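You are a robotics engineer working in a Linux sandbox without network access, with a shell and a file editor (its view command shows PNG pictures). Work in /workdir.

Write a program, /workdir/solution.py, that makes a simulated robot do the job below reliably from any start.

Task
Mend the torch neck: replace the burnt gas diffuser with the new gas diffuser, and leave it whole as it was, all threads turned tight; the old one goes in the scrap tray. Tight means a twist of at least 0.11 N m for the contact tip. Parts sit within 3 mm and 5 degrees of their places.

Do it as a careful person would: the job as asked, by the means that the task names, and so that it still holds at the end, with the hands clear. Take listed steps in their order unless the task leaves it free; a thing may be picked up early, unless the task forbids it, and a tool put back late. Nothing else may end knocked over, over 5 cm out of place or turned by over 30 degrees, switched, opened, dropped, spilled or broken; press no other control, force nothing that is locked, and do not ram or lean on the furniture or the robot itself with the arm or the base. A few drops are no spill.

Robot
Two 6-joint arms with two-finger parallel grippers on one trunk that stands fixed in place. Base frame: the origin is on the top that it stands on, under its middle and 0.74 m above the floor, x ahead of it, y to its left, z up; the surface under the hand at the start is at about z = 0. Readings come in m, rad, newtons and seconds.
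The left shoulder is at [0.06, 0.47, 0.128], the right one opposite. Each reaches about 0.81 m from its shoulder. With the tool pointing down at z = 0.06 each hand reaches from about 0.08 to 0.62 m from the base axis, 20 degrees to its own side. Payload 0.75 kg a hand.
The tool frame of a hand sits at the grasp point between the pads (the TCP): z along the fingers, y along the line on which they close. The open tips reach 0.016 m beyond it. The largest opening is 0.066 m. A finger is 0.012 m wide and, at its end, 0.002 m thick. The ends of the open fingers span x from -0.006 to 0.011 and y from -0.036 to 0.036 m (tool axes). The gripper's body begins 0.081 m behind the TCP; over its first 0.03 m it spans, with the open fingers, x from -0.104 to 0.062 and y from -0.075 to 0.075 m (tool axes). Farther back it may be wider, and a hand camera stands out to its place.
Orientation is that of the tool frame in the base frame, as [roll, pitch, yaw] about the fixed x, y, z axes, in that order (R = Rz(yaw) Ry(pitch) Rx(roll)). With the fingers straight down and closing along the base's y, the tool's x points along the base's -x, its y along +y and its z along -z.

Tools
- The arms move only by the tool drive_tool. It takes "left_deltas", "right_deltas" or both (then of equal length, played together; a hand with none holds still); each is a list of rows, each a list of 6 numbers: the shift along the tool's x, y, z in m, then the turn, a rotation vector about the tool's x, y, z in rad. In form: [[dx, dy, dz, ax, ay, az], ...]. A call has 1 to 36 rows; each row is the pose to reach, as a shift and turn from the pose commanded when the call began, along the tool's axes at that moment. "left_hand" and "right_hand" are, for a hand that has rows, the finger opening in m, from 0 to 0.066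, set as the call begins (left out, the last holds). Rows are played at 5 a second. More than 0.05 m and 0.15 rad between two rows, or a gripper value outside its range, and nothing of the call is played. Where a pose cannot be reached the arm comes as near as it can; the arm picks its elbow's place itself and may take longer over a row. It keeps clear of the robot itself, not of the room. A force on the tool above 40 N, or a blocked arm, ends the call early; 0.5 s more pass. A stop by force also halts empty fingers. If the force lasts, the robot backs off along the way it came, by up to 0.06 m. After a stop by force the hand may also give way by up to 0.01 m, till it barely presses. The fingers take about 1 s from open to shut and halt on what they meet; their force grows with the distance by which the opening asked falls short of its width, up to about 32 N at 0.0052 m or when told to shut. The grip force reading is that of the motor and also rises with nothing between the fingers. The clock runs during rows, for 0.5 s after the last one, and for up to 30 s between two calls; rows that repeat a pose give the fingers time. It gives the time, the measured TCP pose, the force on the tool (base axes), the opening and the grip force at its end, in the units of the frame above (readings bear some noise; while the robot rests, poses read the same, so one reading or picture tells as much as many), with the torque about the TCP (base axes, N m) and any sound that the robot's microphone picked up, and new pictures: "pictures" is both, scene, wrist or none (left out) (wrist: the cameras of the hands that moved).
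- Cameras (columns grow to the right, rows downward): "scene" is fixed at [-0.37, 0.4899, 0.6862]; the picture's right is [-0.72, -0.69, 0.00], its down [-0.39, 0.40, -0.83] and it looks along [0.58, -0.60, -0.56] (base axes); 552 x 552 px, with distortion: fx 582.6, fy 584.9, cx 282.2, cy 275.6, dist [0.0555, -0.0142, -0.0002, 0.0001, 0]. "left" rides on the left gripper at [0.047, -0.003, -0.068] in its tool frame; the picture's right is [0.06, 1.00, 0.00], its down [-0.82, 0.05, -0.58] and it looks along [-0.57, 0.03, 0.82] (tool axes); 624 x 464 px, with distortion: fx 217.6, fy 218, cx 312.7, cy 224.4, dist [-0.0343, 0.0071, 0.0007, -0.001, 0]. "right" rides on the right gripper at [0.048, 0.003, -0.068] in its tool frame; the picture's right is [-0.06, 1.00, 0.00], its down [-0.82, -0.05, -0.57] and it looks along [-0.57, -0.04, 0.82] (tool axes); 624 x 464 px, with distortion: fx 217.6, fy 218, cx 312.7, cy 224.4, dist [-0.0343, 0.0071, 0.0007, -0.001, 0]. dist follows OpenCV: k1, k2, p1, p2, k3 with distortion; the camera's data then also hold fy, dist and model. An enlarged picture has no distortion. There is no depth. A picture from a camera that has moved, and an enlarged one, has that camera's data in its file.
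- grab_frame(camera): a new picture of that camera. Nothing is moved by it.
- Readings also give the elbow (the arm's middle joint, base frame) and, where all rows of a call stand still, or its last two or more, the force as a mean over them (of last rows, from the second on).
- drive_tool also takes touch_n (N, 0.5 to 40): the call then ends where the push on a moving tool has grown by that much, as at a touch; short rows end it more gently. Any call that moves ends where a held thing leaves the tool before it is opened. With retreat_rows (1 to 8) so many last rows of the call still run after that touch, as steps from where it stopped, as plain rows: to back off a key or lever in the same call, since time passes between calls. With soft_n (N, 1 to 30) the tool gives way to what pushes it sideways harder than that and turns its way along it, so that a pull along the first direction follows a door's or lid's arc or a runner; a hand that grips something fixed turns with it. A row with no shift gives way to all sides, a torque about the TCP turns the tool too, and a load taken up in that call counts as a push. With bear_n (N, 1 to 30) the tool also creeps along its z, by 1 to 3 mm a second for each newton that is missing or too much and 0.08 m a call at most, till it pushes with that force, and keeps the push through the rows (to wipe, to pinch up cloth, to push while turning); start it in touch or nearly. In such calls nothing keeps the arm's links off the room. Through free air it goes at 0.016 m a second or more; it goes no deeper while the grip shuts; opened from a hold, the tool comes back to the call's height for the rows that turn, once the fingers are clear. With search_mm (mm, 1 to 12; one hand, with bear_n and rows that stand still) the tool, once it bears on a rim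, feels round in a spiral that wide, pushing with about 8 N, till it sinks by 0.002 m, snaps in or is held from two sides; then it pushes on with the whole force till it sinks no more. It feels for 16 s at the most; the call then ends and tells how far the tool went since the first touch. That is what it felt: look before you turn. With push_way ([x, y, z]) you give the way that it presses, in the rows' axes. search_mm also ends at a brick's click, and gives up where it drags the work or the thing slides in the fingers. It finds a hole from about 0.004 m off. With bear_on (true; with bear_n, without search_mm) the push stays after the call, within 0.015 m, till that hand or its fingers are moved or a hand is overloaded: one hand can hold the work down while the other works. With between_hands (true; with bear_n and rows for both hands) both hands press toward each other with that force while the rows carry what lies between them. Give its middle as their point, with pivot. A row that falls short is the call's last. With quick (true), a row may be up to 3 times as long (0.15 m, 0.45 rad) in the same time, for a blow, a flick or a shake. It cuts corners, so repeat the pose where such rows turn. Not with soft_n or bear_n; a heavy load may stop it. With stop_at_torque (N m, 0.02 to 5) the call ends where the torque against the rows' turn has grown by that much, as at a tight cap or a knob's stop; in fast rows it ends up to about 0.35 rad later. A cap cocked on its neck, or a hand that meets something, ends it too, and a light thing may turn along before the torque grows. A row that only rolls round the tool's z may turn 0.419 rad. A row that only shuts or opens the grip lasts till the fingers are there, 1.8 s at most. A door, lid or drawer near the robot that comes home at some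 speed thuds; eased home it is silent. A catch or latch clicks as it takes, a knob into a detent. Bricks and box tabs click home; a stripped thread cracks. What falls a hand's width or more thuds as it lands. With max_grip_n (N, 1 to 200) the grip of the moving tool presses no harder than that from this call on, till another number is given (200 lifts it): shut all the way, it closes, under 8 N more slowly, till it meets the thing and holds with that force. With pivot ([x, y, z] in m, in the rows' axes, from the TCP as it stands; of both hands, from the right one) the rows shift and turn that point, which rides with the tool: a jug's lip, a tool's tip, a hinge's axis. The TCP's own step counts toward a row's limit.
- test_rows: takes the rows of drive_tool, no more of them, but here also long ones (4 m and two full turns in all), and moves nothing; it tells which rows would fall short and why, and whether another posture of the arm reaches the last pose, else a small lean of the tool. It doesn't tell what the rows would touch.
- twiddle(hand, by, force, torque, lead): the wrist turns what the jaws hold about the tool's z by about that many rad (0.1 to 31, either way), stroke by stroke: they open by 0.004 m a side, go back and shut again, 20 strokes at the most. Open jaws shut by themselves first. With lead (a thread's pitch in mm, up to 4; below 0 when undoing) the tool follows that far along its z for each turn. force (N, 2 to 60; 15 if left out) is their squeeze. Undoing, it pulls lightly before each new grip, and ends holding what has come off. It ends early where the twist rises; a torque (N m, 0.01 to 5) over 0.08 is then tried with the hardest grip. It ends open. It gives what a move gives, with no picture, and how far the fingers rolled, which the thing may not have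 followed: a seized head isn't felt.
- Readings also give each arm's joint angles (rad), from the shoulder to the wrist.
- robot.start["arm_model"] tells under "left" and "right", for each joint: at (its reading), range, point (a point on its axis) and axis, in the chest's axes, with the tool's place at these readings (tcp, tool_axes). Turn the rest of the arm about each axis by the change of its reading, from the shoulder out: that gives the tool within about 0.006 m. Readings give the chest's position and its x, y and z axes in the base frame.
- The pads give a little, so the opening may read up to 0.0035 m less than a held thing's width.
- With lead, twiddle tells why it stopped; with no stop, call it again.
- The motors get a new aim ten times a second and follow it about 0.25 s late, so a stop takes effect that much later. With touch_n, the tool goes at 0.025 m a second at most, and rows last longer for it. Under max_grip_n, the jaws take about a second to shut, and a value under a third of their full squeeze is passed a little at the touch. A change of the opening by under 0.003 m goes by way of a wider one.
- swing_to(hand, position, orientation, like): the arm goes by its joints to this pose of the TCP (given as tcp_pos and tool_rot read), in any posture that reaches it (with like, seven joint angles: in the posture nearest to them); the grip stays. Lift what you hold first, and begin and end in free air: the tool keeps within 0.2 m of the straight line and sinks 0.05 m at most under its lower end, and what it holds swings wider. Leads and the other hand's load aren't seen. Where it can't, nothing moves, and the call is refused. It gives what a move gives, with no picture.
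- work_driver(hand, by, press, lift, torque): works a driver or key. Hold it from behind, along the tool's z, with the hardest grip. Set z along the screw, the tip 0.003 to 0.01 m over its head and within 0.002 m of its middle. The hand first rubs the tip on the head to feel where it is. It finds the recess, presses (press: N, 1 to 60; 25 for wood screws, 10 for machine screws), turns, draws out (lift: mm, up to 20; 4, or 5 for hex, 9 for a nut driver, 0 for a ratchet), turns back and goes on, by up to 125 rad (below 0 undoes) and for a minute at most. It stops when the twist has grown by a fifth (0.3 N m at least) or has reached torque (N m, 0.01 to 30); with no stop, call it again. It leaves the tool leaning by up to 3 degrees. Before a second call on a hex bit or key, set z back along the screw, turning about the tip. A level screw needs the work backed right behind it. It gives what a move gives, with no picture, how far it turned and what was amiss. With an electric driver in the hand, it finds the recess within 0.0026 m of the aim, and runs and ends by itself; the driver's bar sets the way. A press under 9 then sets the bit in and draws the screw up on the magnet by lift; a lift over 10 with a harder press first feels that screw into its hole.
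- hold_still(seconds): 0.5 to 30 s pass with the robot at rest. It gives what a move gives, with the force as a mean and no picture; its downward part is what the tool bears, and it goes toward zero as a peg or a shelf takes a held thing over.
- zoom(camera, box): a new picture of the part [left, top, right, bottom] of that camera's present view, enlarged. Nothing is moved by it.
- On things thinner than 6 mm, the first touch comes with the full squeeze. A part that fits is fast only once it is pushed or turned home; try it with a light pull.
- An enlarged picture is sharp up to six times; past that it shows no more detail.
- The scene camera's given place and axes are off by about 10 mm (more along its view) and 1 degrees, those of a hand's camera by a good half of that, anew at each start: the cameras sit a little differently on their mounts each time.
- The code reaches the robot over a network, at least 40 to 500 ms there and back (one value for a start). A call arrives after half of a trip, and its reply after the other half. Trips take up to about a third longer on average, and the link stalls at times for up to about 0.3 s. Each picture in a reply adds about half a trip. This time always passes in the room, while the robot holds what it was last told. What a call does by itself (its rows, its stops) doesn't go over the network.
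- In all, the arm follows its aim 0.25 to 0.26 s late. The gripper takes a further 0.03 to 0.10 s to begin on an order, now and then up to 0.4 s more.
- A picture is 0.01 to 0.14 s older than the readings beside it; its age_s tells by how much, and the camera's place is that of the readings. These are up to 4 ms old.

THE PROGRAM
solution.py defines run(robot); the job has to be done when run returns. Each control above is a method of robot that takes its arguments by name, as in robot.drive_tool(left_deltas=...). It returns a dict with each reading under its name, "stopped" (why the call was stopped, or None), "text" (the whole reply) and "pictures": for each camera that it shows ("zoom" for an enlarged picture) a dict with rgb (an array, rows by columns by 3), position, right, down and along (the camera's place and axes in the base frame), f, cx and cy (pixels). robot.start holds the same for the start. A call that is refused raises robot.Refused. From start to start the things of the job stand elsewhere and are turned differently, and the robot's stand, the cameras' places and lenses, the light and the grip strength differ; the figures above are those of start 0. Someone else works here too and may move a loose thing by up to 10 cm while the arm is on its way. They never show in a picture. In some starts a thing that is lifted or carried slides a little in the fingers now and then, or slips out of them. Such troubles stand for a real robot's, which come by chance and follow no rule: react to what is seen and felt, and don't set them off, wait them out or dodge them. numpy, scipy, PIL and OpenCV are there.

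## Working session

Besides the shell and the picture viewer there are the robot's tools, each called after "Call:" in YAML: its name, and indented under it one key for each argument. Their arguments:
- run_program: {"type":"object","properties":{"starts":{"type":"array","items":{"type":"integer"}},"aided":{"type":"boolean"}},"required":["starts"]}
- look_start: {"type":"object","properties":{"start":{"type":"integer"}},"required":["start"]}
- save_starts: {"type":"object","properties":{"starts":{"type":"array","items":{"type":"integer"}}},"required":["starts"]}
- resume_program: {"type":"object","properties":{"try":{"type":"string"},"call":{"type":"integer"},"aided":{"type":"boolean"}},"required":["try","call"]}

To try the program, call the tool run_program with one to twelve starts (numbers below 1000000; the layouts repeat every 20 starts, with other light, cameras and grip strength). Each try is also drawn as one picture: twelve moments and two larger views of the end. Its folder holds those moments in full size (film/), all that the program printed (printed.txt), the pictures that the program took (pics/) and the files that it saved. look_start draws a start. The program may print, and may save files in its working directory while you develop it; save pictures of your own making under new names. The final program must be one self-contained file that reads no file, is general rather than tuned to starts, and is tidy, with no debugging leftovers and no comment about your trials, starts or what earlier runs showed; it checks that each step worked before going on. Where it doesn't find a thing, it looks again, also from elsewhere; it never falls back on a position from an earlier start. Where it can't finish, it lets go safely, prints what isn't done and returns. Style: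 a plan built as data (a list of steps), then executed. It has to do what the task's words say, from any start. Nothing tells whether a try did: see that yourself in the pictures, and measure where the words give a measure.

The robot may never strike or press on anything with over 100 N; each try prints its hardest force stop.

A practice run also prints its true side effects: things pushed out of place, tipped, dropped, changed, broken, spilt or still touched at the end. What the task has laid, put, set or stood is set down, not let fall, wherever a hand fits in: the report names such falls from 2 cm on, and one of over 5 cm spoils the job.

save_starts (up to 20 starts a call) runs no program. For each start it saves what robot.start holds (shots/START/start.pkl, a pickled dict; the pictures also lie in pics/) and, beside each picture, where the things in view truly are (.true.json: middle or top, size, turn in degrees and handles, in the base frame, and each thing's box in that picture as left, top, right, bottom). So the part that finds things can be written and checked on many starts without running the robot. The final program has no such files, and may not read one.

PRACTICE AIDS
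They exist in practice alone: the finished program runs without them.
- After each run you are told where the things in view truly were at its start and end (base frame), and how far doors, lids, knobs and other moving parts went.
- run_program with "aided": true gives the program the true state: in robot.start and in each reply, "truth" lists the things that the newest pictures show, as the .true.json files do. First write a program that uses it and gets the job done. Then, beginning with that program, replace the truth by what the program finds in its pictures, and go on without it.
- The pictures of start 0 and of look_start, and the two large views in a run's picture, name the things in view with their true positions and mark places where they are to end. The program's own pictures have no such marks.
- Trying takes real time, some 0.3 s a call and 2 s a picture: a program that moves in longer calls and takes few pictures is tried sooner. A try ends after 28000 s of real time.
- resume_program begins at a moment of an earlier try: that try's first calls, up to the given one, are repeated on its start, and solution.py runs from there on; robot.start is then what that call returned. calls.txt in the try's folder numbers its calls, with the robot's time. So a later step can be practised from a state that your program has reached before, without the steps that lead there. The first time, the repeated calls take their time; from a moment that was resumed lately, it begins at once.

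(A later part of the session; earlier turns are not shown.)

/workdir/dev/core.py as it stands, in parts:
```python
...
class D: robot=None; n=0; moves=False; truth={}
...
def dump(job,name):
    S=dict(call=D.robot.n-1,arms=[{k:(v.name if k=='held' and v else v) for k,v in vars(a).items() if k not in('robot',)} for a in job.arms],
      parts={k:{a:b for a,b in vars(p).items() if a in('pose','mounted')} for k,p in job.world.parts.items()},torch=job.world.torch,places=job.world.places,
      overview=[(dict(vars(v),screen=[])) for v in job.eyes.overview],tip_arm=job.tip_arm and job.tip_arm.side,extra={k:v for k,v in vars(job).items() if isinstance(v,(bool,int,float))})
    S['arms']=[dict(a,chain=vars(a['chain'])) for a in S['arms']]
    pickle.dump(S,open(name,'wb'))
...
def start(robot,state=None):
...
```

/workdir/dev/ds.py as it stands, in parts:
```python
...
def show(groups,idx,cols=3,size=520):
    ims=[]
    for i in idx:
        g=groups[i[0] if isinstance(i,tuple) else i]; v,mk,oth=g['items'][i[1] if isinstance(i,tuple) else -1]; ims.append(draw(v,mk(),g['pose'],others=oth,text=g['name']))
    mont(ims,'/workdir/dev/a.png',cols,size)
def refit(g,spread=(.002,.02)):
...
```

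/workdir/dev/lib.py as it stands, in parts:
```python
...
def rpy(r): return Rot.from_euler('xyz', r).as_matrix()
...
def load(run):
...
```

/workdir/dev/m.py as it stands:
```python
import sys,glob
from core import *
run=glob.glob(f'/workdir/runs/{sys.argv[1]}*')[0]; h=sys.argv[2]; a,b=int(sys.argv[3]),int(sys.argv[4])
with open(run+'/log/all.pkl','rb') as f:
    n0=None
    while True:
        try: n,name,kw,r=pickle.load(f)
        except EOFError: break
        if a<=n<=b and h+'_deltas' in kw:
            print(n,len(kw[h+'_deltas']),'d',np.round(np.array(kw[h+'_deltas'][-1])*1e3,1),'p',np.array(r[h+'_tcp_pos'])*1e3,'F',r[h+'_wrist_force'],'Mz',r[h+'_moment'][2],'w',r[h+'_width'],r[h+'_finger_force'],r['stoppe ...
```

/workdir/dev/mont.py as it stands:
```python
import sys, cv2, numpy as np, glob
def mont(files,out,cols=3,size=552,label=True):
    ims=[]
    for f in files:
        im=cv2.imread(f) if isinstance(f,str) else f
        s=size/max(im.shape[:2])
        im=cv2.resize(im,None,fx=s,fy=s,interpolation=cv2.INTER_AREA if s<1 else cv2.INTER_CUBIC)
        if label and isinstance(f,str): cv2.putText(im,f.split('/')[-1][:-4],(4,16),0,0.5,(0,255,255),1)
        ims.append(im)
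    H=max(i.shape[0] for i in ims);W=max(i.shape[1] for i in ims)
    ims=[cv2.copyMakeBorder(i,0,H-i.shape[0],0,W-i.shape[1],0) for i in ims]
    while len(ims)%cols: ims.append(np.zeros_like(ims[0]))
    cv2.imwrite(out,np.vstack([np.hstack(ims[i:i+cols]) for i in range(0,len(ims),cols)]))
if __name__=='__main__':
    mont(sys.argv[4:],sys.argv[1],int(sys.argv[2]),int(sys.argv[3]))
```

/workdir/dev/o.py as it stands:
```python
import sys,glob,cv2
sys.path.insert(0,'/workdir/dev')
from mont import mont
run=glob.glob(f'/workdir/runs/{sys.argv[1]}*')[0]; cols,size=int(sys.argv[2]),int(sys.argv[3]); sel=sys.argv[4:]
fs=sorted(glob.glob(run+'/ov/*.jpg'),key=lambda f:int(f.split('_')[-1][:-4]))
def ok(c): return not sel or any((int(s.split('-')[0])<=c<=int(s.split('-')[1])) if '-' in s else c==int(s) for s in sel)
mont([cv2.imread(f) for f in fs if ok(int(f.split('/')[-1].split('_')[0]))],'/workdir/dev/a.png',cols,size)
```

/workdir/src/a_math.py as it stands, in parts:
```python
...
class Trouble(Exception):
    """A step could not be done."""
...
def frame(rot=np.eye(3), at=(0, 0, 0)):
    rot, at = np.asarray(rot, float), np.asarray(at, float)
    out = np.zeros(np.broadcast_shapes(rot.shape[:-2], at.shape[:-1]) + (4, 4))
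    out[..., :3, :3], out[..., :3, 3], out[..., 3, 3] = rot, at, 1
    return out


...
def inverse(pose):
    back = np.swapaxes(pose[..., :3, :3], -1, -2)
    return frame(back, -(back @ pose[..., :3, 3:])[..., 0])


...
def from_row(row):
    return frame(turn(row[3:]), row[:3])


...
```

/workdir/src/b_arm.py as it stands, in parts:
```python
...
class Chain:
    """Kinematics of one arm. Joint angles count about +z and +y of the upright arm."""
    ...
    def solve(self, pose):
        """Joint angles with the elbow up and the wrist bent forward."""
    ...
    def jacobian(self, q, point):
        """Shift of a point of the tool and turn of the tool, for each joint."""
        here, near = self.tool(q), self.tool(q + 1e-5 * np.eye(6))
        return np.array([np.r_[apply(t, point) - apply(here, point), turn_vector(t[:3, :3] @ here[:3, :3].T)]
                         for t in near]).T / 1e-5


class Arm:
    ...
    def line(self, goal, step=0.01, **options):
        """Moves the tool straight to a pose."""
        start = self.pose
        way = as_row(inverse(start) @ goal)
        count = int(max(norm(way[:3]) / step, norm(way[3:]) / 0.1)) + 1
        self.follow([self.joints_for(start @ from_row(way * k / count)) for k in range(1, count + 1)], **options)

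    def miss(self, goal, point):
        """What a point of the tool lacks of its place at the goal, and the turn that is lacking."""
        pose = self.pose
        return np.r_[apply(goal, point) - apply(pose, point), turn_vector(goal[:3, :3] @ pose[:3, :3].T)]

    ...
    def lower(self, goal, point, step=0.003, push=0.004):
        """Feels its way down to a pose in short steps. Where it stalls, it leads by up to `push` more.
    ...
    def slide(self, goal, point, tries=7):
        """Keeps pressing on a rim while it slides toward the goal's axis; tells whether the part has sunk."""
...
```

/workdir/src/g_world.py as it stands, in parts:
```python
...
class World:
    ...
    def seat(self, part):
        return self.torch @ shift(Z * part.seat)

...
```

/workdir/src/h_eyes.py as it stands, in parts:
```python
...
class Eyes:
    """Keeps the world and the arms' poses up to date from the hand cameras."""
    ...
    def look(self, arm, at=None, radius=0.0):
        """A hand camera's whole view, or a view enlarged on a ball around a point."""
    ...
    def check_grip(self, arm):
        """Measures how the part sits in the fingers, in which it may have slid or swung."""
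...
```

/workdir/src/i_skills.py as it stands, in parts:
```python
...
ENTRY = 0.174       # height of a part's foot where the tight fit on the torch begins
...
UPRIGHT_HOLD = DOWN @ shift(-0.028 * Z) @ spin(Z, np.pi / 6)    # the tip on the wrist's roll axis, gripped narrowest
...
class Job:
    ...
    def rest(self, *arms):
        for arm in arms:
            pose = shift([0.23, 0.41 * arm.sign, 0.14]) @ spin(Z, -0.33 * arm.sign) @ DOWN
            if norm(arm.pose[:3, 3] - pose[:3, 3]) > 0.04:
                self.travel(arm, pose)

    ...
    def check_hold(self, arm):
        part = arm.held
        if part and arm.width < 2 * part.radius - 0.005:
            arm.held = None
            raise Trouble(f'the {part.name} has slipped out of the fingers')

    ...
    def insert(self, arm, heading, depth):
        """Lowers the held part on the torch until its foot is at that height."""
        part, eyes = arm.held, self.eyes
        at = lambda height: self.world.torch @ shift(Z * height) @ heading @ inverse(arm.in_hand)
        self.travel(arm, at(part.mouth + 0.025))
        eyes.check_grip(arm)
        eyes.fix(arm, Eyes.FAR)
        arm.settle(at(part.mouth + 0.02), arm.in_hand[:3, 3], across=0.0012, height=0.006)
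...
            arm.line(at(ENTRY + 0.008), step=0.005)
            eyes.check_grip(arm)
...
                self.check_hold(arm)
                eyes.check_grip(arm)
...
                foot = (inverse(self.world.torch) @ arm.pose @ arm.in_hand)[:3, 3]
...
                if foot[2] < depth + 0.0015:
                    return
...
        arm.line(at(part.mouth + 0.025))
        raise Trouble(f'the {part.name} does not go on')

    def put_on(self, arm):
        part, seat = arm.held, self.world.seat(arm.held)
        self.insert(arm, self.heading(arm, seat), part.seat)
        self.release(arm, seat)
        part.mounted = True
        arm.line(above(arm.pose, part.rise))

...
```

```bash
cd /workdir; cat runs/029_start2/printed.txt | cut -c1-150
```

```text
  [166] grip l sup 0.88/94 x -0.2 0.2 0.3 0.1 1.2 -0.0
  [168] fix l sup 0.85/310 x -2.8 -0.5 -1.1 0.0 1.1 -0.0
  [175] grip l sup 0.85/97 x -0.0 -0.5 -0.1 0.0 0.0 0.0
  [176] fix l sup 0.76/124 x -0.0 0.4 -0.7 -0.0 -0.1 0.0
stall [  3.485  -1.64  173.196] [ 2.7 -6.4 14.8]
  [182] grip l sup 0.89/94 x 0.1 0.4 0.3 0.0 0.1 -0.0
  [183] fix l sup 0.77/76 x -0.4 0.7 -0.1 -0.1 -0.0 0.1
seen [  3.057  -1.617 173.157]
      slide [ -3.037   1.758 -27.122] [ 4.4 -6.7 13.8]
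      slide [ -3.093   1.838 -27.171] [  5.2 -11.1  14.7]
      slide [ -3.117   1.789 -27.105] [  6.3 -10.7  12.3]
      slide [ -2.872   0.958 -26.84 ] [  8.6 -15.4  14.1]
      slide [ -2.363   0.261 -26.928] [  7.9 -14.7  13.7]
      slide [ -2.055  -0.151 -26.897] [  8.7 -14.2  13.6]
      slide [ -1.815  -0.557 -26.779] [  9.9 -13.2  11.9]
  [191] grip l sup 0.86/95 x 0.1 -0.0 0.1 0.1 0.2 0.0
  [192] fix l sup 0.77/69 x 0.3 0.2 0.1 -0.1 0.0 0.0
seen [  1.746   0.326 173.128]
      slide [ -1.131  -0.491 -27.066] [  8.7 -12.8  12.8]
      slide [ -0.953  -0.585 -27.053] [  9.4 -11.5  13.2]
      slide [ -0.77   -0.738 -26.986] [ 8.4 -8.2 11.4]
      slide [  0.789  -1.071 -25.465] [ 6.2 -5.3  5.7]
end [  0.848  -0.858 150.148]
  [208] grip l sup 0.84/100 x -0.3 -0.1 -0.0 -0.0 0.5 0.0
  [209] fix l sup 0.76/124 x 0.2 -0.7 0.0 0.1 -0.1 -0.1
stall [  1.444   1.073 173.421] [ 2.6 -4.6 12.8]
  [215] grip l sup 0.84/103 x -0.2 -0.1 -0.1 -0.0 0.0 0.0
  [216] fix l sup 0.79/81 x -0.2 0.8 -0.2 -0.1 0.0 0.0
seen [  0.467   0.781 172.934]
      slide [  0.63   -1.258 -24.828] [ 1.3 -1.1  5.2]
end [  0.746  -0.599 149.94 ]
  [230] grip l sup 0.84/103 x 0.2 -0.1 -0.1 -0.1 0.1 0.0
  [231] fix l sup 0.76/123 x 0.3 -0.7 0.4 0.1 -0.1 -0.0
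stall [ -1.673  -1.301 173.112] [ 1.1 -3.7 10.1]
  [238] grip l sup 0.87/100 x -0.1 0.3 0.4 0.1 0.0 -0.0
  [239] fix l sup 0.80/73 x -0.4 0.6 -0.1 -0.1 0.0 0.1
seen [ -2.189  -1.19  173.152]
      slide [  2.198   1.292 -27.16 ] [-0.4 -3.2  9.4]
      slide [  2.066   1.314 -27.178] [ 1.1 -4.6 10.1]
      slide [  2.071   1.498 -27.264] [-0.6 -5.2  9.4]
      slide [  1.969   1.498 -27.266] [-1.  -6.8 11.5]
      slide [  1.866   1.55  -27.312] [-2.3 -4.6  8.7]
      slide [  1.817   1.474 -27.349] [-1.4 -6.4  9.6]
      slide [  0.514   0.829 -27.391] [ 0.5 -7.9  9.8]
  [247] grip l sup 0.87/102 x -0.0 -0.2 -0.0 0.1 0.3 0.0
  [248] fix l sup 0.73/70 x -0.2 -0.2 0.0 -0.0 0.0 0.0
seen [ -0.608  -0.613 173.269]
      slide [  0.459   0.521 -27.313] [  1.  -11.6  12.2]
      slide [  0.329   0.536 -27.319] [  0.3 -11.4  11.7]
      slide [  0.223   0.438 -27.221] [  1.  -12.9  12.2]
      slide [ -0.139  -1.303 -24.699] [-0.1 -9.8  5.6]
end [  0.289  -0.132 150.23 ]
  [265] grip l sup 0.86/103 x 0.0 0.0 -0.5 -0.1 -0.1 -0.0
  [266] fix l sup 0.80/124 x 0.6 -0.4 -0.2 0.1 -0.0 -0.1
stall [  0.106  -3.882 172.814] [ 0.4 -3.7 11.7]
  [272] grip l sup 0.89/102 x 0.2 -0.0 0.3 -0.0 0.2 0.0
  [273] fix l sup 0.77/72 x -0.4 0.6 0.2 -0.1 0.0 0.1
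seen [ -0.659  -3.967 173.046]
      slide [  0.748   4.03  -27.049] [ 0.8 -5.  11. ]
      slide [  0.695   4.051 -27.044] [ 2.6 -9.2 13. ]
      slide [  0.662   4.08  -27.071] [  2.5 -10.4  13.2]
      slide [  0.544   4.053 -27.11 ] [  3.3 -15.   12.2]
      slide [  0.617   3.967 -27.112] [  4.  -16.1  12.1]
      slide [  0.913   2.281 -27.105] [  4.  -16.   12.7]
      slide [  0.937   2.021 -27.144] [  5.1 -15.8  12.9]
  [281] grip l sup 0.87/101 x -0.1 0.2 -0.0 0.1 0.2 -0.0
  [282] fix l sup 0.76/69 x -0.0 -0.0 0.1 -0.0 0.0 0.0
seen [ -0.73   -1.763 173.158]
      slide [  0.524  -1.543 -24.62 ] [  4.3 -11.7   6.5]
end [  0.461  -0.35  150.042]
  [295] grip l sup 0.86/102 x 0.2 -0.1 0.4 0.0 -0.0 0.0
  [296] fix l sup 0.81/121 x 0.1 -0.8 -0.3 0.1 -0.0 -0.1
stall [  2.82    1.102 173.43 ] [ 4.3 -6.4 14.8]
  [303] grip l sup 0.90/100 x -0.2 0.2 -0.4 -0.0 0.2 -0.0
  [304] fix l sup 0.80/69 x 0.1 0.7 0.1 -0.1 -0.0 0.1
seen [  2.206   1.049 173.124]
      slide [ -2.26   -0.926 -27.148] [ 3.2 -3.5 10.7]
      slide [ -2.332  -0.853 -27.119] [1.7 0.  9.7]
      slide [ -2.284  -0.877 -27.082] [ 4.  -1.1  9.3]
      slide [ -2.174  -0.945 -27.013] [ 5.1 -4.1 11. ]
      slide [ -2.199  -0.983 -26.975] [4.5 0.5 9.5]
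      slide [ -2.139  -0.989 -26.957] [ 5.1 -2.1 11. ]
      slide [ -1.534  -0.793 -26.841] [4.3 0.  9.2]
  [312] grip l sup 0.87/102 x 0.1 -0.3 0.2 -0.0 0.0 0.0
  [313] fix l sup 0.77/69 x 0.0 0.0 0.0 -0.0 0.0 0.0
seen [  1.246   0.6   173.126]
      slide [  1.14    0.061 -23.864] [4.7 0.3 4.9]
end [  1.219  -0.647 150.431]
  [324] grip l sup 0.83/102 x -0.1 -0.0 -0.2 0.1 0.1 0.0
  [325] fix l sup 0.72/116 x -0.0 -0.6 0.2 0.1 -0.0 -0.1
stall [ -0.299   0.953 169.767] [ 1.4 -1.5  5.8]
end [  1.009  -0.116 162.057]
```

```bash
cd /workdir; python - <<'E'
p='src/i_skills.py'; s=open(p).read()
a=s.index("        for attempt in range(6):\n            arm.line(at(ENTRY"); b=s.index("        arm.line(at(part.mouth + 0.025))\n        raise Trouble(f'the {part.name} does not go on')")
s=s[:a]+'''        for _ in range(3):
            arm.line(at(ENTRY + 0.008), step=0.005)
            eyes.check_grip(arm)
            eyes.fix(arm, Eyes.NEAR, 0.16)
            for _ in range(6):
                arm.lower(at(depth - 0.004), arm.in_hand[:3, 3], push=0.002)
                self.check_hold(arm)
                eyes.check_grip(arm)
                eyes.fix(arm, Eyes.NEAR, 0.16)
                foot = (inverse(self.world.torch) @ arm.pose @ arm.in_hand)[:3, 3]
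                print('   foot', foot * 1e3, arm.force) #dbg
                if foot[2] < depth + 0.0015:
                    return
                arm.slide(at(depth), arm.in_hand[:3, 3])
'''+s[b:]
open(p,'w').write(s)
p='src/b_arm.py'; s=open(p).read()
s=s.replace("            print('      slide', self.miss(goal, point)[:3] * 1e3, self.force) #dbg\n","")
open(p,'w').write(s)
E
cat > solution.py <<'E'
import sys; sys.path.insert(0,'/workdir/dev')
from core import *
def run(robot):
    J=start(robot,'/workdir/runs/023_start2/s7.pkl'); W=J.world; P=W.parts; L,R=J.arms; E=J.eyes
    J.put_on(L); J.rest(L); dump(J,'s8.pkl')
    arm=R; part=arm.held; D.moves=True
    print(part.name, arm.in_hand, UPRIGHT_HOLD)
    heading=J.heading(arm,W.seat(part))
    J.insert(arm,heading,0.170); dump(J,'s9.pkl')
    v=E.look(arm); 
E
```

```text
(no output)
```

Call:
resume_program:
  try: "023_start2"
  call: 164

```text
start 2: the program crashed; ended at 626 s after 224 calls; force stops 3, the hardest at 40 N; side effects: tn tip is still touched; picture: runs/030_start2/film.png
truly, at the start (base frame, m): gas diffuser middle [0.118, -0.215, 0.012], turned 131.0 degrees; contact tip middle [0.29, -0.01, 0.187], turned -90.0 degrees; gas shroud middle [0.29, -0.01, 0.171], turned -90.0 degrees; scrap tray top [0.254, 0.243, 0.004], turned -106.0 degrees; scrap tray middle [0.254, 0.243, 0.015], turned -106.0 degrees; tip block middle [0.357, -0.241, 0.01], turned -83.0 degrees; clipboard middle [0.57, -0.45, 0.009], turned -86.0 degrees
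truly, at the end (base frame, m): gas diffuser middle [0.29, -0.011, 0.162], turned 144.0 degrees; contact tip middle [0.288, -0.011, 0.23], turned 44.0 degrees; gas shroud middle [0.205, -0.18, 0.039], turned -103.0 degrees; burnt gas diffuser middle [0.253, 0.245, 0.016], turned -46.0 degrees; scrap tray top [0.255, 0.242, 0.004], turned -106.0 degrees; scrap tray middle [0.255, 0.242, 0.015], turned -106.0 degrees; leaflet middle [0.544, -0.068, 0.133], turned -88.0 degrees; tip block middle [0.357, -0.241, 0.01], turned -83.0 degrees
.1 5. ] dq [  1  -1  19   0 -11   2] err [ -1   0 -16  -1  10  -2] 
  [346] grip r sup 0.61/86 x 0.2 0.1 -0.1 -0.3 -1.1 0.1
  [347] fix r sup 0.49/192 x 0.3 0.0 0.6 0.0 -0.1 0.1
   foot [  0.557   0.882 173.51 ] [11.4 19.1 10.4]
     [354] r to [291.475 -10.872 198.306] miss [ 0.6 -0.2  9.7] dq [  2  54 -85  -3  81   3] err [ -2 -14  -8   2   0  -4] 
     [355] r to [291.475 -10.872 202.982] miss [ 0.3 -0.3  9.9] dq [  2  21 -20  -2  21   4] err [ -1 -15  -7   1  -1  -4] 
  [356] grip r sup 0.55/86 x 0.4 -0.1 0.5 0.6 1.4 -0.1
  [357] fix r sup 0.47/227 x -0.3 0.4 -0.5 0.0 0.1 0.0
   foot [  0.962   0.175 185.116] [-11.  -23.5 -11.3]
     [361] r to [291.378 -11.59  207.71 ] miss [-1.  -0.7 11.9] dq [ -4 -15  37   7 -28   0] err [  0 -15 -14   3   8   3] 
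     [362] r to [291.378 -11.59  214.654] miss [-0.1  0.   9.6] dq [  0  27 -30  -3  25  -3] err [  0  -8 -18   0   8   4] 
  [363] grip r sup 0.56/87 x -0.5 -0.1 -0.6 0.1 1.0 0.0
  [364] fix r sup 0.49/272 x 1.0 -0.4 -2.3 -0.1 0.0 -0.2
   foot [ -0.215   0.526 193.895] [-11.4 -22.8 -13. ]
     [368] r to [291.217 -11.282 217.317] miss [0.3 0.2 2.3] dq [-5  0 10 11 -6 -7] err [ 0 -1 -6 -2  2 -2] 
     [369] r to [291.217 -11.282 214.651] miss [-0.6 -0.3  8.8] dq [  0  -4  24   2 -15   2] err [  0 -10 -13   2   6  -1] 
  [370] grip r sup 0.55/86 x 0.0 0.2 0.1 -0.0 -0.2 0.1
  [371] fix r sup 0.47/279 x -0.2 0.5 2.4 0.1 -0.0 0.2
   foot [ -0.163  -0.098 197.988] [ 7.3 15.4  3.2]
     [379] r to [291.411 -11.252 231.349] miss [-0.  -1.5  9.7] dq [  3  47 -74  -5  59   8] err [ -2 -23   7   2  -9  -1] 
     [380] r to [291.411 -11.252 236.157] miss [-0.3 -1.4  9.2] dq [  2  38 -51  -2  38   1] err [ -1 -20   3   2  -6   1] 
  [381] grip r sup 0.56/87 x 0.3 0.0 0.2 -0.1 0.0 0.0
  [382] fix r sup 0.46/295 x 0.1 0.4 0.4 -0.1 0.0 0.1
   foot [  0.246  -0.314 218.096] [-12.1 -24.6 -13.6]
     [388] r to [291.52  -11.498 226.731] miss [-0.8 -1.  11.8] dq [ -2 -16  82   1 -49  -2] err [  2 -18  -9  -3   2   1] 
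Traceback (most recent call last):
  File "solution.py", line 9, in run
    J.insert(arm,heading,0.170); dump(J,'s9.pkl')
    ~~~~~~~~^^^^^^^^^^^^^^^^^^^
  File "/workdir/src/i_skills.py", line 213, in insert
    raise Trouble(f'the {part.name} does not go on')
core.Trouble: the tip does not go on
```

```bash
cd /workdir; head -75 runs/030_start2/printed.txt | cut -c1-150
```

```text
  [166] grip l sup 0.88/94 x -0.2 0.2 0.3 0.1 1.2 -0.0
  [168] fix l sup 0.85/310 x -2.8 -0.5 -1.1 0.1 1.1 -0.0
  [172] grip l sup 0.89/96 x 0.1 -0.3 -0.0 -0.1 0.0 0.0
  [173] fix l sup 0.72/122 x -0.2 0.5 -0.7 -0.1 -0.1 0.0
  [186] grip l sup 0.86/95 x -0.1 0.1 0.4 0.1 0.1 -0.0
  [187] fix l sup 0.85/92 x -0.2 1.3 0.4 -0.0 -0.1 -0.0
   foot [ -0.988  -0.305 150.548] [ 2.  -0.7 11.2]
tip [[-1.    -0.004 -0.015 -0.001]
 [-0.004  1.    -0.015 -0.001]
 [ 0.015 -0.015 -1.     0.028]
 [ 0.     0.     0.     1.   ]] [[-0.866  0.5    0.    -0.   ]
 [ 0.5    0.866  0.     0.   ]
 [-0.     0.    -1.     0.028]
 [ 0.     0.     0.     1.   ]]
     [194] r to [291.302 -10.61  227.414] miss [ 1.8 -0.  -5.3] dq [  763  1203 -1740     0   526  -691] err [ -6   2  14   7 -11   0] 
  [195] grip r sup 0.56/91 x 0.3 0.3 -0.1 -0.6 -0.9 0.1
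  [197] fix r sup 0.62/589 x 1.4 -1.5 -0.1 -0.5 0.6 -0.3
     [198] r to [291.521 -10.415 222.199] miss [-0.7 -0.1 -0.8] dq [  1  18 -32  -5  30  -5] err [ 0 -2  6  2 -2  0] 
     [199] r to [291.759 -10.695 210.484] miss [-0.5  0.5  1.8] dq [  0 -10  55  -6 -37  -3] err [-1 -1 -5  5  1  1] 
  [200] grip r sup 0.57/88 x -0.5 -0.2 0.5 0.2 0.1 -0.0
  [201] fix r sup 0.48/238 x 0.1 0.1 1.2 0.1 -0.3 0.1
     [202] r to [291.4   -10.239 210.408] miss [ 0.9 -0.6  0.2] dq [  2 -13  34  -5 -26   1] err [ 0  4 -7 -5  7  0] 
     [203] r to [291.4   -10.239 207.539] miss [ 0.7 -0.2 -0.4] dq [  0  -8  25   5 -21   0] err [-1  0  2 -2 -2 -1] 
     [204] r to [291.4   -10.239 204.102] miss [-0.1  0.4  0.2] dq [  1  -5  19   2 -14   1] err [ 1  2 -4 -2  2  3] 
     [205] r to [291.4   -10.239 201.328] miss [ 0.4 -0.1  1. ] dq [ -1  -5  20   2 -14  -3] err [ -1 -10  14   0 -14  -3] 
     [206] r to [291.4   -10.239 199.407] miss [0.6 0.2 1.4] dq [ 1  8 -3  0  6  3] err [-1 -4  2  1 -5 -2] 
     [207] r to [291.4   -10.239 195.801] miss [0.7 0.3 5. ] dq [  1   0  17  -1 -10   2] err [ -1  -4 -10   1   4  -2] 
  [208] grip r sup 0.55/87 x 0.4 -0.1 0.3 -0.0 0.2 -0.0
  [209] fix r sup 0.51/194 x -0.6 -0.3 0.4 0.0 -0.2 -0.0
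   foot [  0.606   0.14  173.504] [ 9.3 18.9 20.5]
     [217] r to [291.394 -10.695 198.178] miss [ 0.5 -0.1  2.9] dq [ -2  16 -18   7  19  -9] err [  0   0 -10  -3   7   5] 
     [218] r to [291.394 -10.695 196.023] miss [ 0.6 -0.1  5. ] dq [  0  -3  22   3 -16  -5] err [ -3  -3 -11   4   7  -3] 
  [219] grip r sup 0.57/87 x 0.4 0.0 0.2 -0.2 -0.5 -0.0
  [220] fix r sup 0.52/190 x 0.1 -0.0 -0.2 -0.0 0.0 0.1
   foot [  0.47    0.722 173.354] [11.4 23.1  8.4]
     [226] r to [291.493 -10.978 197.995] miss [0.3 0.  9.7] dq [  4  36 -52  -8  52   6] err [  0 -17  -4  -2  -4   5] 
     [227] r to [291.493 -10.978 202.746] miss [-0.1  0.7  9.8] dq [  0  23 -23   2  25  -5] err [  1 -15  -8  -2  -3  -2] 
  [228] grip r sup 0.61/86 x -0.0 -0.2 -0.1 0.1 -0.2 -0.1
  [229] fix r sup 0.48/242 x 0.0 0.2 -0.4 -0.0 0.1 0.0
   foot [  0.413   1.421 184.617] [-10.8 -22.9 -11.1]
     [232] r to [291.292 -10.935 205.436] miss [-0.2 -0.4  9.8] dq [  2  23 -30  -4  29   3] err [  0 -14  -8   1   2  -2] 
     [233] r to [291.292 -10.935 210.251] miss [0.1 0.1 9.3] dq [  0  22 -22  -1  21   2] err [  0 -10 -14   1   3  -3] 
  [234] grip r sup 0.61/86 x -0.1 0.1 0.2 -0.2 0.8 0.1
  [235] fix r sup 0.46/262 x 0.1 0.2 -0.4 -0.0 0.1 0.0
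   foot [  0.494   0.442 191.675] [-11.  -24.  -11.6]
     [239] r to [291.448 -10.978 212.638] miss [-1.   0.9  2.8] dq [-5  2  7 10 -4  2] err [ 3 -1 -8 -1  3  1] 
     [240] r to [291.448 -10.978 210.46 ] miss [-1.6 -0.9 11.8] dq [ -3  -3  22   1 -13  -1] err [  2 -19  -7   1   3   1] 
  [241] grip r sup 0.62/85 x -0.1 -0.2 -0.2 0.0 0.3 0.0
  [242] fix r sup 0.49/270 x 0.9 -0.3 -1.8 -0.1 -0.1 -0.3
   foot [ -1.584   0.227 192.846] [11.6 27.1  8.9]
     [250] r to [291.28  -10.934 221.413] miss [-0.8 -0.4  9.7] dq [ -1  34 -50   4  41  -3] err [  2 -22   6  -2 -11  -3] 
     [251] r to [291.28  -10.934 226.219] miss [-0.2  0.2  9.2] dq [ -2  34 -44   2  37   3] err [ -1  -5 -23   3   9   1] 
  [252] grip r sup 0.53/87 x 0.0 0.2 0.1 -0.1 -0.5 0.1
  [253] fix r sup 0.47/290 x -0.0 0.7 2.8 0.0 -0.0 0.2
   foot [  0.443   0.775 210.647] [-12.2 -23.5 -12.9]
     [256] r to [291.454 -10.821 209.577] miss [ 0.5 -0.8 12.5] dq [  4 -23 112  -5 -76   4] err [ -3 -19  -9   2   0  -4] 
  [257] grip r sup 0.61/85 x 0.3 -0.1 0.1 0.0 -0.0 -0.0
  [258] fix r sup 0.46/268 x -1.0 -0.8 -0.2 0.0 0.0 -0.0
     [259] r to [291.398 -11.116 218.971] miss [-0.1  0.2 -2.5] dq [  3  44 -68  -3  53   3] err [ 2  7 -3 -5  4  4] 
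     [260] r to [291.398 -11.116 213.421] miss [-1.7  0.4  0.5] dq [ -2 -18  42   5 -32  -4] err [ 3 -5  8  2 -5 -2] 
     [261] r to [291.398 -11.116 210.963] miss [ 0.3 -0.4  1.2] dq [-3  1  8 -2 -6  2] err [-1 -2  0 -1  0 -1] 
     [262] r to [291.398 -11.116 207.173] miss [ 0.6 -0.4  0.3] dq [  1  -4  24   0 -18   1] err [-1  3 -6  0  5  6] 
     [263] r to [291.398 -11.116 204.505] miss [ 0.6 -0.5  0. ] dq [  1  -7  22   0 -17  -6] err [-1  0  0 -2  1  1] 
     [264] r to [291.398 -11.116 201.544] miss [0.2 0.5 0.2] dq [  1  -4  17   2 -14  -1] err [-1 -2  3  3 -6 -4] 
     [265] r to [291.398 -11.116 198.797] miss [0.7 0.4 2.2] dq [ 1 -1 12 -3 -6  4] err [-2 -3 -3  3 -2 -5] 
     [266] r to [291.398 -11.116 196.018] miss [0.6 0.3 5. ] dq [  2  -1  18  -3 -10   4] err [-2 -9 -1  4 -5 -3] 
  [267] grip r sup 0.57/86 x 0.0 0.2 -0.2 -0.4 -0.5 0.1
  [268] fix r sup 0.50/194 x -0.1 0.1 0.2 0.1 -0.1 -0.1
   foot [  0.7     0.802 173.668] [12.5 24.9 11.8]
     [275] r to [291.632 -10.97  198.401] miss [-0.2 -0.1  9.6] dq [ -1  40 -61   4  58   0] err [  1 -14  -9  -1   2   1] 
     [276] r to [291.632 -10.97  203.055] miss [-0.1  0.   9.2] dq [ -1  20 -18   1  18  -1] err [  1 -12 -10  -1   2   1] 
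  [277] grip r sup 0.59/86 x -0.1 0.1 0.2 0.2 1.0 -0.0
  [278] fix r sup 0.49/230 x -0.2 0.1 -0.3 -0.0 0.1 0.0
   foot [  0.262  -0.016 184.486] [-11.1 -23.4 -10.8]
     [283] r to [291.677 -11.046 205.225] miss [-1.2 -0.3 10.3] dq [ -4  -3  16   9 -14  -1] err [  2 -17  -5   0   0   2] 
```

```bash
cd /workdir/dev; python m.py 030 right 202 240 | cut -c1-260; python - <<'E'
from lib import *
for n,name,kw,r in load('/workdir/runs/030_start2'):
    if n in (207,225): print(r['right_joint angles'])
E
python o.py 030 2 620 208 209
```

```text
202 2 d [ 0.3  0.1  3.1  7.2 -1.1  3. ] p [290.3 -10.  210. ] F [13.0, 26.3, 9.9] Mz 0.01 w 0.0128 19.9  
203 2 d [-1.   1.2  3.  -3.2 -7.4 -2.3] p [290.1  -9.7 206.5] F [13.0, 26.3, 9.1] Mz 0.02 w 0.0128 19.7  
204 2 d [-0.3  0.8  3.  -1.7 -1.1  0.2] p [289.2  -9.2 203.7] F [12.0, 26.3, 9.1] Mz -0.01 w 0.0128 19.8  
205 2 d [ 0.6 -0.1  3.1 -1.5 -1.1 -5.8] p [289.7  -9.7 201.7] F [14.0, 27.6, 7.9] Mz -0.09 w 0.0128 20.0  
206 2 d [ -2.7  -0.9  20.7 -27.1  33.7   5.3] p [289.9  -9.5 200.1] F [-9.0, -19.0, -7.5] Mz 0.01 w 0.0128 20.2  
207 2 d [ 0.9  1.1  5.5 -1.8  4.7 -0.8] p [289.9  -9.5 200.1] F [9.3, 18.9, 20.5] Mz 0.01 w 0.0128 19.8  
210 2 d [-0.   0.6 -0.   0.  -0.  -0. ] p [289.9  -9.6 200.1] F [9.0, 15.5, 18.4] Mz 0.01 w 0.0128 20.0  
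211 2 d [-0.1  0.6 -0.   0.  -0.  -0. ] p [289.9  -9.6 200.1] F [10.1, 17.8, 20.7] Mz 0.08 w 0.0128 19.9  
212 2 d [-0.1  0.6 -0.   0.  -0.  -0. ] p [289.8  -9.6 200. ] F [12.5, 19.4, 20.5] Mz 0.07 w 0.0128 19.8  
213 2 d [ 0.1  0.7 -0.   0.   0.  -0. ] p [289.8  -9.6 200. ] F [12.7, 21.3, 20.2] Mz 0.04 w 0.0128 20.1  
214 2 d [ 0.1  0.7 -0.   0.   0.  -0. ] p [289.8  -9.6 200. ] F [12.4, 21.6, 21.6] Mz 0.04 w 0.013 20.5  
215 2 d [ 0.1  0.7 -0.   0.   0.   0. ] p [289.8  -9.7 200. ] F [14.2, 23.9, 20.6] Mz 0.05 w 0.013 19.4  
216 2 d [ 0.1  0.8 -0.   0.   0.   0. ] p [289.8  -9.7 200. ] F [13.1, 18.6, 18.5] Mz 0.08 w 0.013 19.8  
217 2 d [ -0.7  -6.6  -3.7   1.1 -11.1  -2.6] p [289.9  -9.6 199.9] F [-4.9, -12.3, -0.2] Mz -0.04 w 0.0128 19.6  
218 2 d [  3.1   2.  -15.4  20.6 -25.7   0.6] p [290.   -9.7 199.9] F [11.4, 23.1, 8.4] Mz -0.07 w 0.0128 20.2  
221 2 d [ 0.6  0.6 -0.  -0.  -0.  -0. ] p [289.9  -9.7 199.9] F [13.6, 27.0, 10.6] Mz -0.08 w 0.0128 20.2  
222 2 d [ 0.7  0.6 -0.   0.  -0.  -0. ] p [289.9  -9.8 199.9] F [15.4, 29.4, 10.5] Mz -0.03 w 0.0128 20.2  
223 2 d [ 0.7  0.6 -0.  -0.  -0.  -0. ] p [289.9  -9.8 199.9] F [15.6, 31.9, 10.4] Mz -0.04 w 0.0128 20.4  
224 2 d [ 0.8  0.7 -0.  -0.  -0.  -0. ] p [289.9  -9.9 199.9] F [16.8, 33.0, 10.7] Mz 0.01 w 0.013 20.0  
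225 2 d [ 0.9  0.8 -0.  -0.  -0.  -0. ] p [289.9 -10.  199.9] F [-1.9, -2.2, -0.8] Mz -0.04 w 0.013 20.5 stopped in row 2 (right hand): the force on the tool passed its limit at 40 N (the readings are from after the stop); the commanded pose is now the measure
226 3 d [-1.9 -0.7 -2.9 -5.3 20.1  5.1] p [289.9  -9.8 206.8] F [-10.1, -23.0, -11.8] Mz 0.06 w 0.0128 20.0  
227 2 d [-0.1 -0.2 -4.8 -1.6 -1.2 -3.3] p [289.5  -9.  211.7] F [-10.8, -22.9, -11.1] Mz -0.03 w 0.0128 20.1  
230 2 d [ 1.   0.6 -0.  -0.  -0.   0. ] p [289.6  -8.9 211.8] F [4.4, 9.6, 7.2] Mz -0.07 w 0.0128 20.0  
231 2 d [ 1.   0.7 -0.  -0.  -0.   0. ] p [289.4  -9.8 207.9] F [6.6, 13.3, 6.6] Mz -0.03 w 0.0128 19.8  
232 2 d [-2.1 -1.1 -3.1  2.4  6.8  2.8] p [289.1 -10.  214.8] F [-11.2, -22.4, -12.4] Mz 0.07 w 0.0128 19.8  
233 2 d [-0.1 -0.2 -4.8  0.3  0.2  0.3] p [289.5  -9.3 219.2] F [-11.0, -24.0, -11.6] Mz 0.02 w 0.0128 20.4  
236 2 d [ 0.3  0.6 -0.   0.   0.  -0. ] p [289.5  -9.  219.5] F [-8.8, -18.5, -9.0] Mz 0.02 w 0.0128 19.7  
237 2 d [ 0.7  0.7 -0.   0.   0.  -0. ] p [289.3  -8.9 219.4] F [3.6, 8.2, 5.7] Mz 0.01 w 0.0128 20.2  
238 2 d [ 0.8  0.5 -0.   0.   0.  -0. ] p [288.6  -9.5 215.7] F [6.6, 13.5, 9.0] Mz 0.03 w 0.0128 20.1  
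239 2 d [ -0.6  -1.7   0.8 -10.1  -8.4   4. ] p [288.3  -8.7 215.5] F [2.3, 6.0, 4.0] Mz -0.01 w 0.0128 19.4  
240 2 d [  2.8   2.1 -18.9  25.2 -32.3  -3.4] p [287.7 -10.6 222.3] F [11.6, 27.1, 8.9] Mz -0.01 w 0.0128 20.3  
[1.115, 0.578, 0.0, 0.815, -0.021, 1.719, -0.677]
[1.112, 0.553, 0.0, 0.859, -0.012, 1.681, -0.681]
```

View /workdir/dev/a.png

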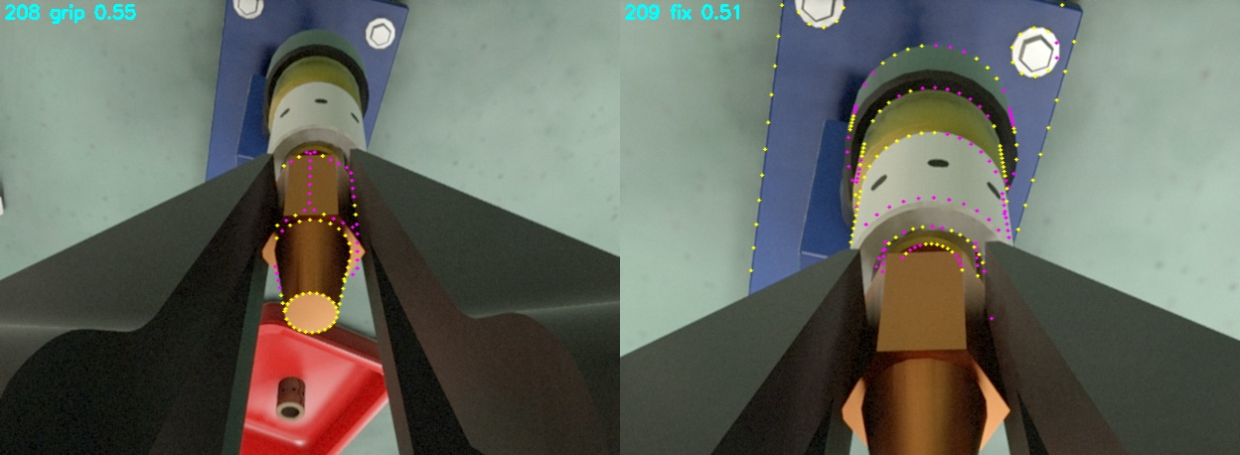

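```bash
cd /workdir/dev; cat > tq.py <<'E'
from core import *
import matplotlib; matplotlib.use('Agg')
E
python -c "import matplotlib" 2>&1; cat plot.py; cat > tq.py <<'E'
from core import *
def series(runs,side):
    out=[];cmd=None;first=True
    for run in runs:
      with open(glob.glob(f'/workdir/runs/{run}*')[0]+'/log/all.pkl','rb') as f:
        while True:
            try: n,name,kw,r=pickle.load(f)
            except EOFError: break
            if name=='start':
                if first:
                    ch=Chain(r['arm_model'][side],np.array(r['chest position'])); cmd=frame(rpy(r[side+'_tool_rot']),r[side+'_tcp_pos']); last=ch.solve(cmd); first=False
                continue
            if side+'_deltas' not in kw: continue
            read=frame(rpy(r[side+'_tool_rot']),r[side+'_tcp_pos']); q=ch.solve(read)
            cmd=cmd@from_row(np.array(kw[side+'_deltas'][-1]))
            if r['stopped']: cmd=read
            F=np.r_[r[side+'_wrist_force'],r[side+'_moment']]; Fm=F.copy()
            if r.get(side+'_mean force') is not None: Fm[:3]=r[side+'_mean force']
            Jc=ch.jacobian(q,np.zeros(3))
            out.append(dict(n=n,q=q,dq=q-last,lead=ch.solve(cmd)-q,tau=-Jc.T@F,taum=-Jc.T@Fm,stop=bool(r['stopped']),rows=len(kw[side+'_deltas']),ch=ch)); last=q
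    return out
if __name__=='__main__':
    S=series(['021'],'right')
    for s in S[:60]: print(s['n'],s['rows'],'dq',np.round(s['dq']*1e3).astype(int),'lead',np.round(s['lead']*1e3).astype(int),'tau',np.round(s['tau'],2),s['stop'] or '')
E
python tq.py | cut -c1-170
```

```text
Traceback (most recent call last):
  File "<string>", line 1, in <module>
    import matplotlib
ModuleNotFoundError: No module named 'matplotlib'
import numpy as np, cv2
def plot(series,size=(330,250),title='',dots=True):
    W,H=size; im=np.full((H,W,3),255,'uint8'); A=np.vstack([np.c_[x,y] for x,y in series]); lo,hi=A.min(0),A.max(0); hi=np.maximum(hi,lo+1e-9)
    f=lambda x,y:np.c_[35+(np.array(x)-lo[0])/(hi[0]-lo[0])*(W-45),H-20-(np.array(y)-lo[1])/(hi[1]-lo[1])*(H-40)].astype('i4')
    if lo[1]<0<hi[1]: cv2.polylines(im,[f([lo[0],hi[0]],[0,0])],False,(200,200,200))
    for (x,y),c in zip(series,[(200,0,0),(0,0,220),(0,150,0),(0,140,200),(150,0,150),(90,90,90)]*5):
        p=f(x,y); cv2.polylines(im,[p],False,c,1,cv2.LINE_AA)
        if dots:
            for u in p: cv2.circle(im,tuple(u),1,c,-1)
    for t,o in ((title,(60,12)),(f'{hi[1]:.3g}',(0,24)),(f'{lo[1]:.3g}',(0,H-20)),(f'{lo[0]:.3g}',(30,H-4)),(f'{hi[0]:.3g}',(W-40,H-4))): cv2.putText(im,t,o,0,0.38,(0,0,0),1,cv2.LINE_AA)
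    return im
def grid(ims,cols,out='/workdir/dev/a.png'):
    while len(ims)%cols: ims.append(ims[0]*0+255)
    cv2.imwrite(out,np.vstack([np.hstack(ims[i:i+cols]) for i in range(0,len(ims),cols)]))
2 29 dq [1031  509 -615   -8   87 1023] lead [ -6   3 -12  10   5   0] tau [ 0.19 -2.11 -5.28 -0.04 -3.11  0.08] 
8 1 dq [ 1  5 -6 -1  7  2] lead [-7 -2 -6 11 -1 -2] tau [ 0.06 -0.72 -2.47 -0.05 -1.89  0.02] 
10 1 dq [ 1  1 -2  0  1  1] lead [-8 -3 -4 11 -2 -3] tau [ 0.06 -1.13 -2.88 -0.04 -1.98  0.07] 
14 14 dq [ 476 -213  276    9  -57  483] lead [-11 -28   3  19  -5  -7] tau [0.07 0.56 4.11 0.06 2.36 0.05] 
20 36 dq [ -837  -382   818     4  -438 -1077] lead [ -2 -13   5   4  -3  -4] tau [-0.06  0.28  2.83 -0.1   1.27 -0.  ] 
21 15 dq [-329 -151  326   -6 -171 -424] lead [ -4 -10   7   5  -6  -5] tau [-0.43  0.31  3.36 -0.35  1.51  0.  ] 
51 1 dq [ -3 -10   8   0  -6  -1] lead [-1  0 -1  5 -1 -4] tau [ 0.18 -0.17 -0.58  0.18 -0.16  0.03] 
52 36 dq [  444   665 -1032    10   378    44] lead [  0   3 -10   5   0   2] tau [ 0.34 -1.6  -4.82  0.19 -2.41  0.02] 
53 31 dq [ 315  608 -849   -1  250   49] lead [ -3 -11   7  13 -13   2] tau [ 0.98 -0.26 -1.34  0.29 -1.71  0.01] 
57 23 dq [  12  -40   53  -18  -48 2099] lead [-1 -7 -2  9  0  4] tau [ 0.42 -2.76 -4.33  0.23 -3.52  0.03] 
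59 6 dq [   4  -69  212   -2 -139    3] lead [  1 -41   5   6  -6   6] tau [0.24 2.35 6.51 0.16 5.48 0.05] 
61 3 dq [  5  -1  45  -6 -48   6] lead [-1 -5  2  9 -1  4] tau [ 0.    1.07 -0.28 -0.07 -0.92  0.05] 
62 1 dq [ 0  0  0 -1 -2  3] lead [ 0 -5  2 10  0  1] tau [ 0.    0.43 -1.84 -0.14 -2.12 -0.02] 
63 14 dq [   -2     3    -7    -7     5 -4184] lead [ 2 -6  0 17  2 -4] tau [ 0.81  1.86  1.08  0.38  0.04 -0.09] 
64 2 dq [  0  19 -33   1  30  -1] lead [  2 -12  -9  16  -2  -2] tau [ 0.75 -5.22 -7.85  0.25 -5.06 -0.05] 
65 2 dq [0 0 0 0 0 0] lead [ -2 -20  -4  10   1   2] tau [ 0.62 -4.04 -4.7   0.23 -2.38  0.04] 
66 1 dq [0 0 0 1 3 0] lead [ -2 -20  -4   9  -2   2] tau [ 0.09 -3.12 -3.86  0.07 -2.08 -0.04] 
67 14 dq [   2    1   -6   -2    3 4179] lead [ -3 -21   3  11  -5  12] tau [-0.21  1.18  1.77 -0.08  1.01  0.02] 
68 2 dq [  0 -19  39  12 -30   9] lead [ -4 -40   2  10  -3   0] tau [-0.56  1.14  5.07 -0.09  4.58 -0.  ] 
69 2 dq [-1  1 -3  0  5 -9] lead [ -5 -41   6   9 -10   0] tau [-0.6  -3.26 -2.55 -0.26 -0.53  0.02] 
70 2 dq [-1 -1 -2  0  0 -1] lead [ -4 -40  10   8 -14   2] tau [-0.08 -3.38 -3.58 -0.07 -1.59 -0.02] 
71 1 dq [-1 -2  2 -1 -5  4] lead [ -3 -38   9   9  -9  -1] tau [-0.09 -1.13  0.37 -0.12  0.92  0.03] 
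72 14 dq [    1    -4     4    -3    -5 -4176] lead [ -3 -33  -5  13   3 -14] tau [-0.39 -3.85 -1.97 -0.25  0.13  0.02] 
73 2 dq [  0  12 -20   0  18 -12] lead [ -3  -4 -14  12  -2  -1] tau [-0.39 -0.08 -5.85 -0.11 -6.05 -0.01] 
74 2 dq [ 0 -2  4  1 -3  0] lead [ -3 -18   1   8  -8   2] tau [0.03 5.   5.7  0.1  2.74 0.02] 
75 1 dq [ 0  1  3 -4 -7 -1] lead [ -3 -19  -2  12  -1   3] tau [-0.16  2.68  4.49  0.06  2.99  0.  ] 
76 14 dq [   0    0    1   -2    0 4186] lead [ -4 -19  -4  14   0   6] tau [-0.37 -1.51 -2.16 -0.15 -1.33  0.02] 
77 2 dq [ 0 -5 18  5 -6  7] lead [ -3 -38  -1  13   0  -1] tau [0.12 2.21 6.5  0.17 5.35 0.05] 
78 2 dq [  0   0 -20   4   8  -6] lead [ -3 -38   3  11  -6  -1] tau [-0.5   1.5   4.88 -0.22  4.16  0.03] 
79 2 dq [  0  -2  27  -1 -18   0] lead [ -3 -36  -4  10   3   2] tau [0.2  2.06 6.09 0.15 4.98 0.01] 
80 2 dq [ 0  0 -8 -1  7  0] lead [ -3 -36 -14  11   5   3] tau [ 0.08 -2.54 -1.13 -0.05  0.48  0.03] 
81 1 dq [ 0  1 -3 -3  0 -1] lead [ -2 -37 -10  14   5   4] tau [ 0.62 -0.71  1.78  0.15  2.12  0.05] 
82 14 dq [   -1    -2     1     1     0 -4175] lead [ -1 -33 -20  13  12 -10] tau [ 0.02 -6.67 -6.92  0.03 -3.23 -0.03] 
83 2 dq [  0  20 -35   1  31  -9] lead [  0 -10 -11  12  -1   0] tau [ 0.81 -2.54 -6.4   0.29 -5.15  0.01] 
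84 2 dq [-1  1 -2  2  1  0] lead [ -3 -19  -5   8   1   2] tau [-0.04 -1.12 -3.77  0.09 -3.16 -0.03] 
85 1 dq [ 1  1 -4 -1  5  0] lead [ -3 -20  -1   9  -4   2] tau [ 0.3  -2.76 -4.73  0.12 -3.27 -0.07] 
86 14 dq [   1   -1    6   -5   -6 4184] lead [ -4 -19  -7  14   3   7] tau [ 0.49  2.68  4.63  0.14  3.18 -0.01] 
87 2 dq [  1  -7  13   4 -12   6] lead [ -1 -45   8  13  -7   0] tau [0.05 2.05 6.01 0.17 5.05 0.02] 
88 2 dq [ 1 -1 -4  3  3 -5] lead [ -1 -44  -1  11  -5  -1] tau [ 0.37 -4.11 -2.84  0.15 -0.34 -0.04] 
89 1 dq [ 1  0 -2 -3  0  1] lead [ -2 -45   1  14  -5  -2] tau [ 0.56 -1.5   0.1   0.14  0.92  0.05] 
90 14 dq [   -4    -2    -1    -4    -1 -4178] lead [  2 -40  -8  18   4 -13] tau [ 0.29 -7.25 -6.61  0.07 -2.83 -0.06] 
91 2 dq [  0   7 -12   0  11  -9] lead [  2  -3 -23  18  11  -3] tau [ 1.5  -1.33 -5.08  0.53 -4.48 -0.04] 
92 2 dq [ 0 -2  4  1 -3  0] lead [ -1 -22   1  11  -3   1] tau [-0.01  4.79  6.46  0.02  3.83  0.01] 
93 1 dq [ 0 -2  4  1 -3  0] lead [ -1 -20  -2  10   0   1] tau [ 0.18 -1.45 -1.64  0.11 -0.74  0.01] 
94 14 dq [   1    0    2   -2   -3 4177] lead [ -2 -20  -4  12   3  13] tau [-0.67  2.47  4.74 -0.2   3.44  0.05] 
95 2 dq [  3 -10  26   7 -13  13] lead [  0 -40   0  12  -3   0] tau [0.21 1.8  6.2  0.23 5.34 0.03] 
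96 1 dq [ 1 -1  0 -2 -6  0] lead [ -1 -39   0  14   3   0] tau [ 0.63 -1.23  2.79  0.19  3.55  0.04] 
97 14 dq [   -2    -3     1    -2    -1 -4178] lead [  1 -35 -11  16  11 -11] tau [ 0.88 -8.31 -8.53  0.37 -3.97 -0.04] 
98 2 dq [  0  12 -22   0  19  -5] lead [  2  -4 -23  16   8  -5] tau [ 0.81 -2.01 -6.28  0.23 -5.34 -0.03] 
99 2 dq [ 0  2 -4 -1  3 -1] lead [ -2 -22  -2  12  -5  -1] tau [0.66 0.63 0.89 0.24 0.39 0.02] 
100 1 dq [ 0 -1  2  1 -3  0] lead [ -1 -21  -4  11  -2  -1] tau [-0.28 -0.    0.56 -0.07  0.42 -0.01] 
101 14 dq [   1   -1    2   -1   -5 4179] lead [ -3 -20  -6  12   3   8] tau [ 0.35  2.57  4.73  0.22  3.35 -0.02] 
102 2 dq [ 1 -9 12  7  0  4] lead [ -2 -35  -7  10   3   0] tau [-0.13  0.04  2.99  0.02  3.2   0.02] 
103 2 dq [ 0  1 -3 -2  0 -1] lead [ -3 -36  -3   9  -6  -4] tau [ 0.52 -0.08  2.13  0.13  2.13 -0.02] 
104 2 dq [ 0 -3  3  0 -3  1] lead [ -3 -33  -4   9  -6  -6] tau [-0.   -3.37 -3.17 -0.13 -1.29 -0.04] 
105 2 dq [  0  -1   6  -1 -14  -6] lead [ -3 -31  -5   9   3  -2] tau [-0.06  2.33  6.1  -0.03  4.9  -0.03] 
106 2 dq [  0  11 -10  -1  14  -1] lead [ -3   2 -14  10   2   4] tau [ 0.11 -1.46 -3.5   0.01 -2.83  0.02] 
107 1 dq [ 0  1 -1 -2  1 -1] lead [ -3   1 -12  12   2   4] tau [ 0.16  1.39 -0.04 -0.05 -0.94  0.02] 
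108 14 dq [   -2     4    -8     0     8 -4175] lead [ -1  -1 -14  12   1  -9] tau [ 0.96 -0.56 -3.8   0.37 -3.79 -0.01] 
109 2 dq [  0  11 -19   0  17  -3] lead [ -1   0 -30  13  12  -6] tau [ 0.49 -4.25 -7.46  0.22 -5.27 -0.09] 
```

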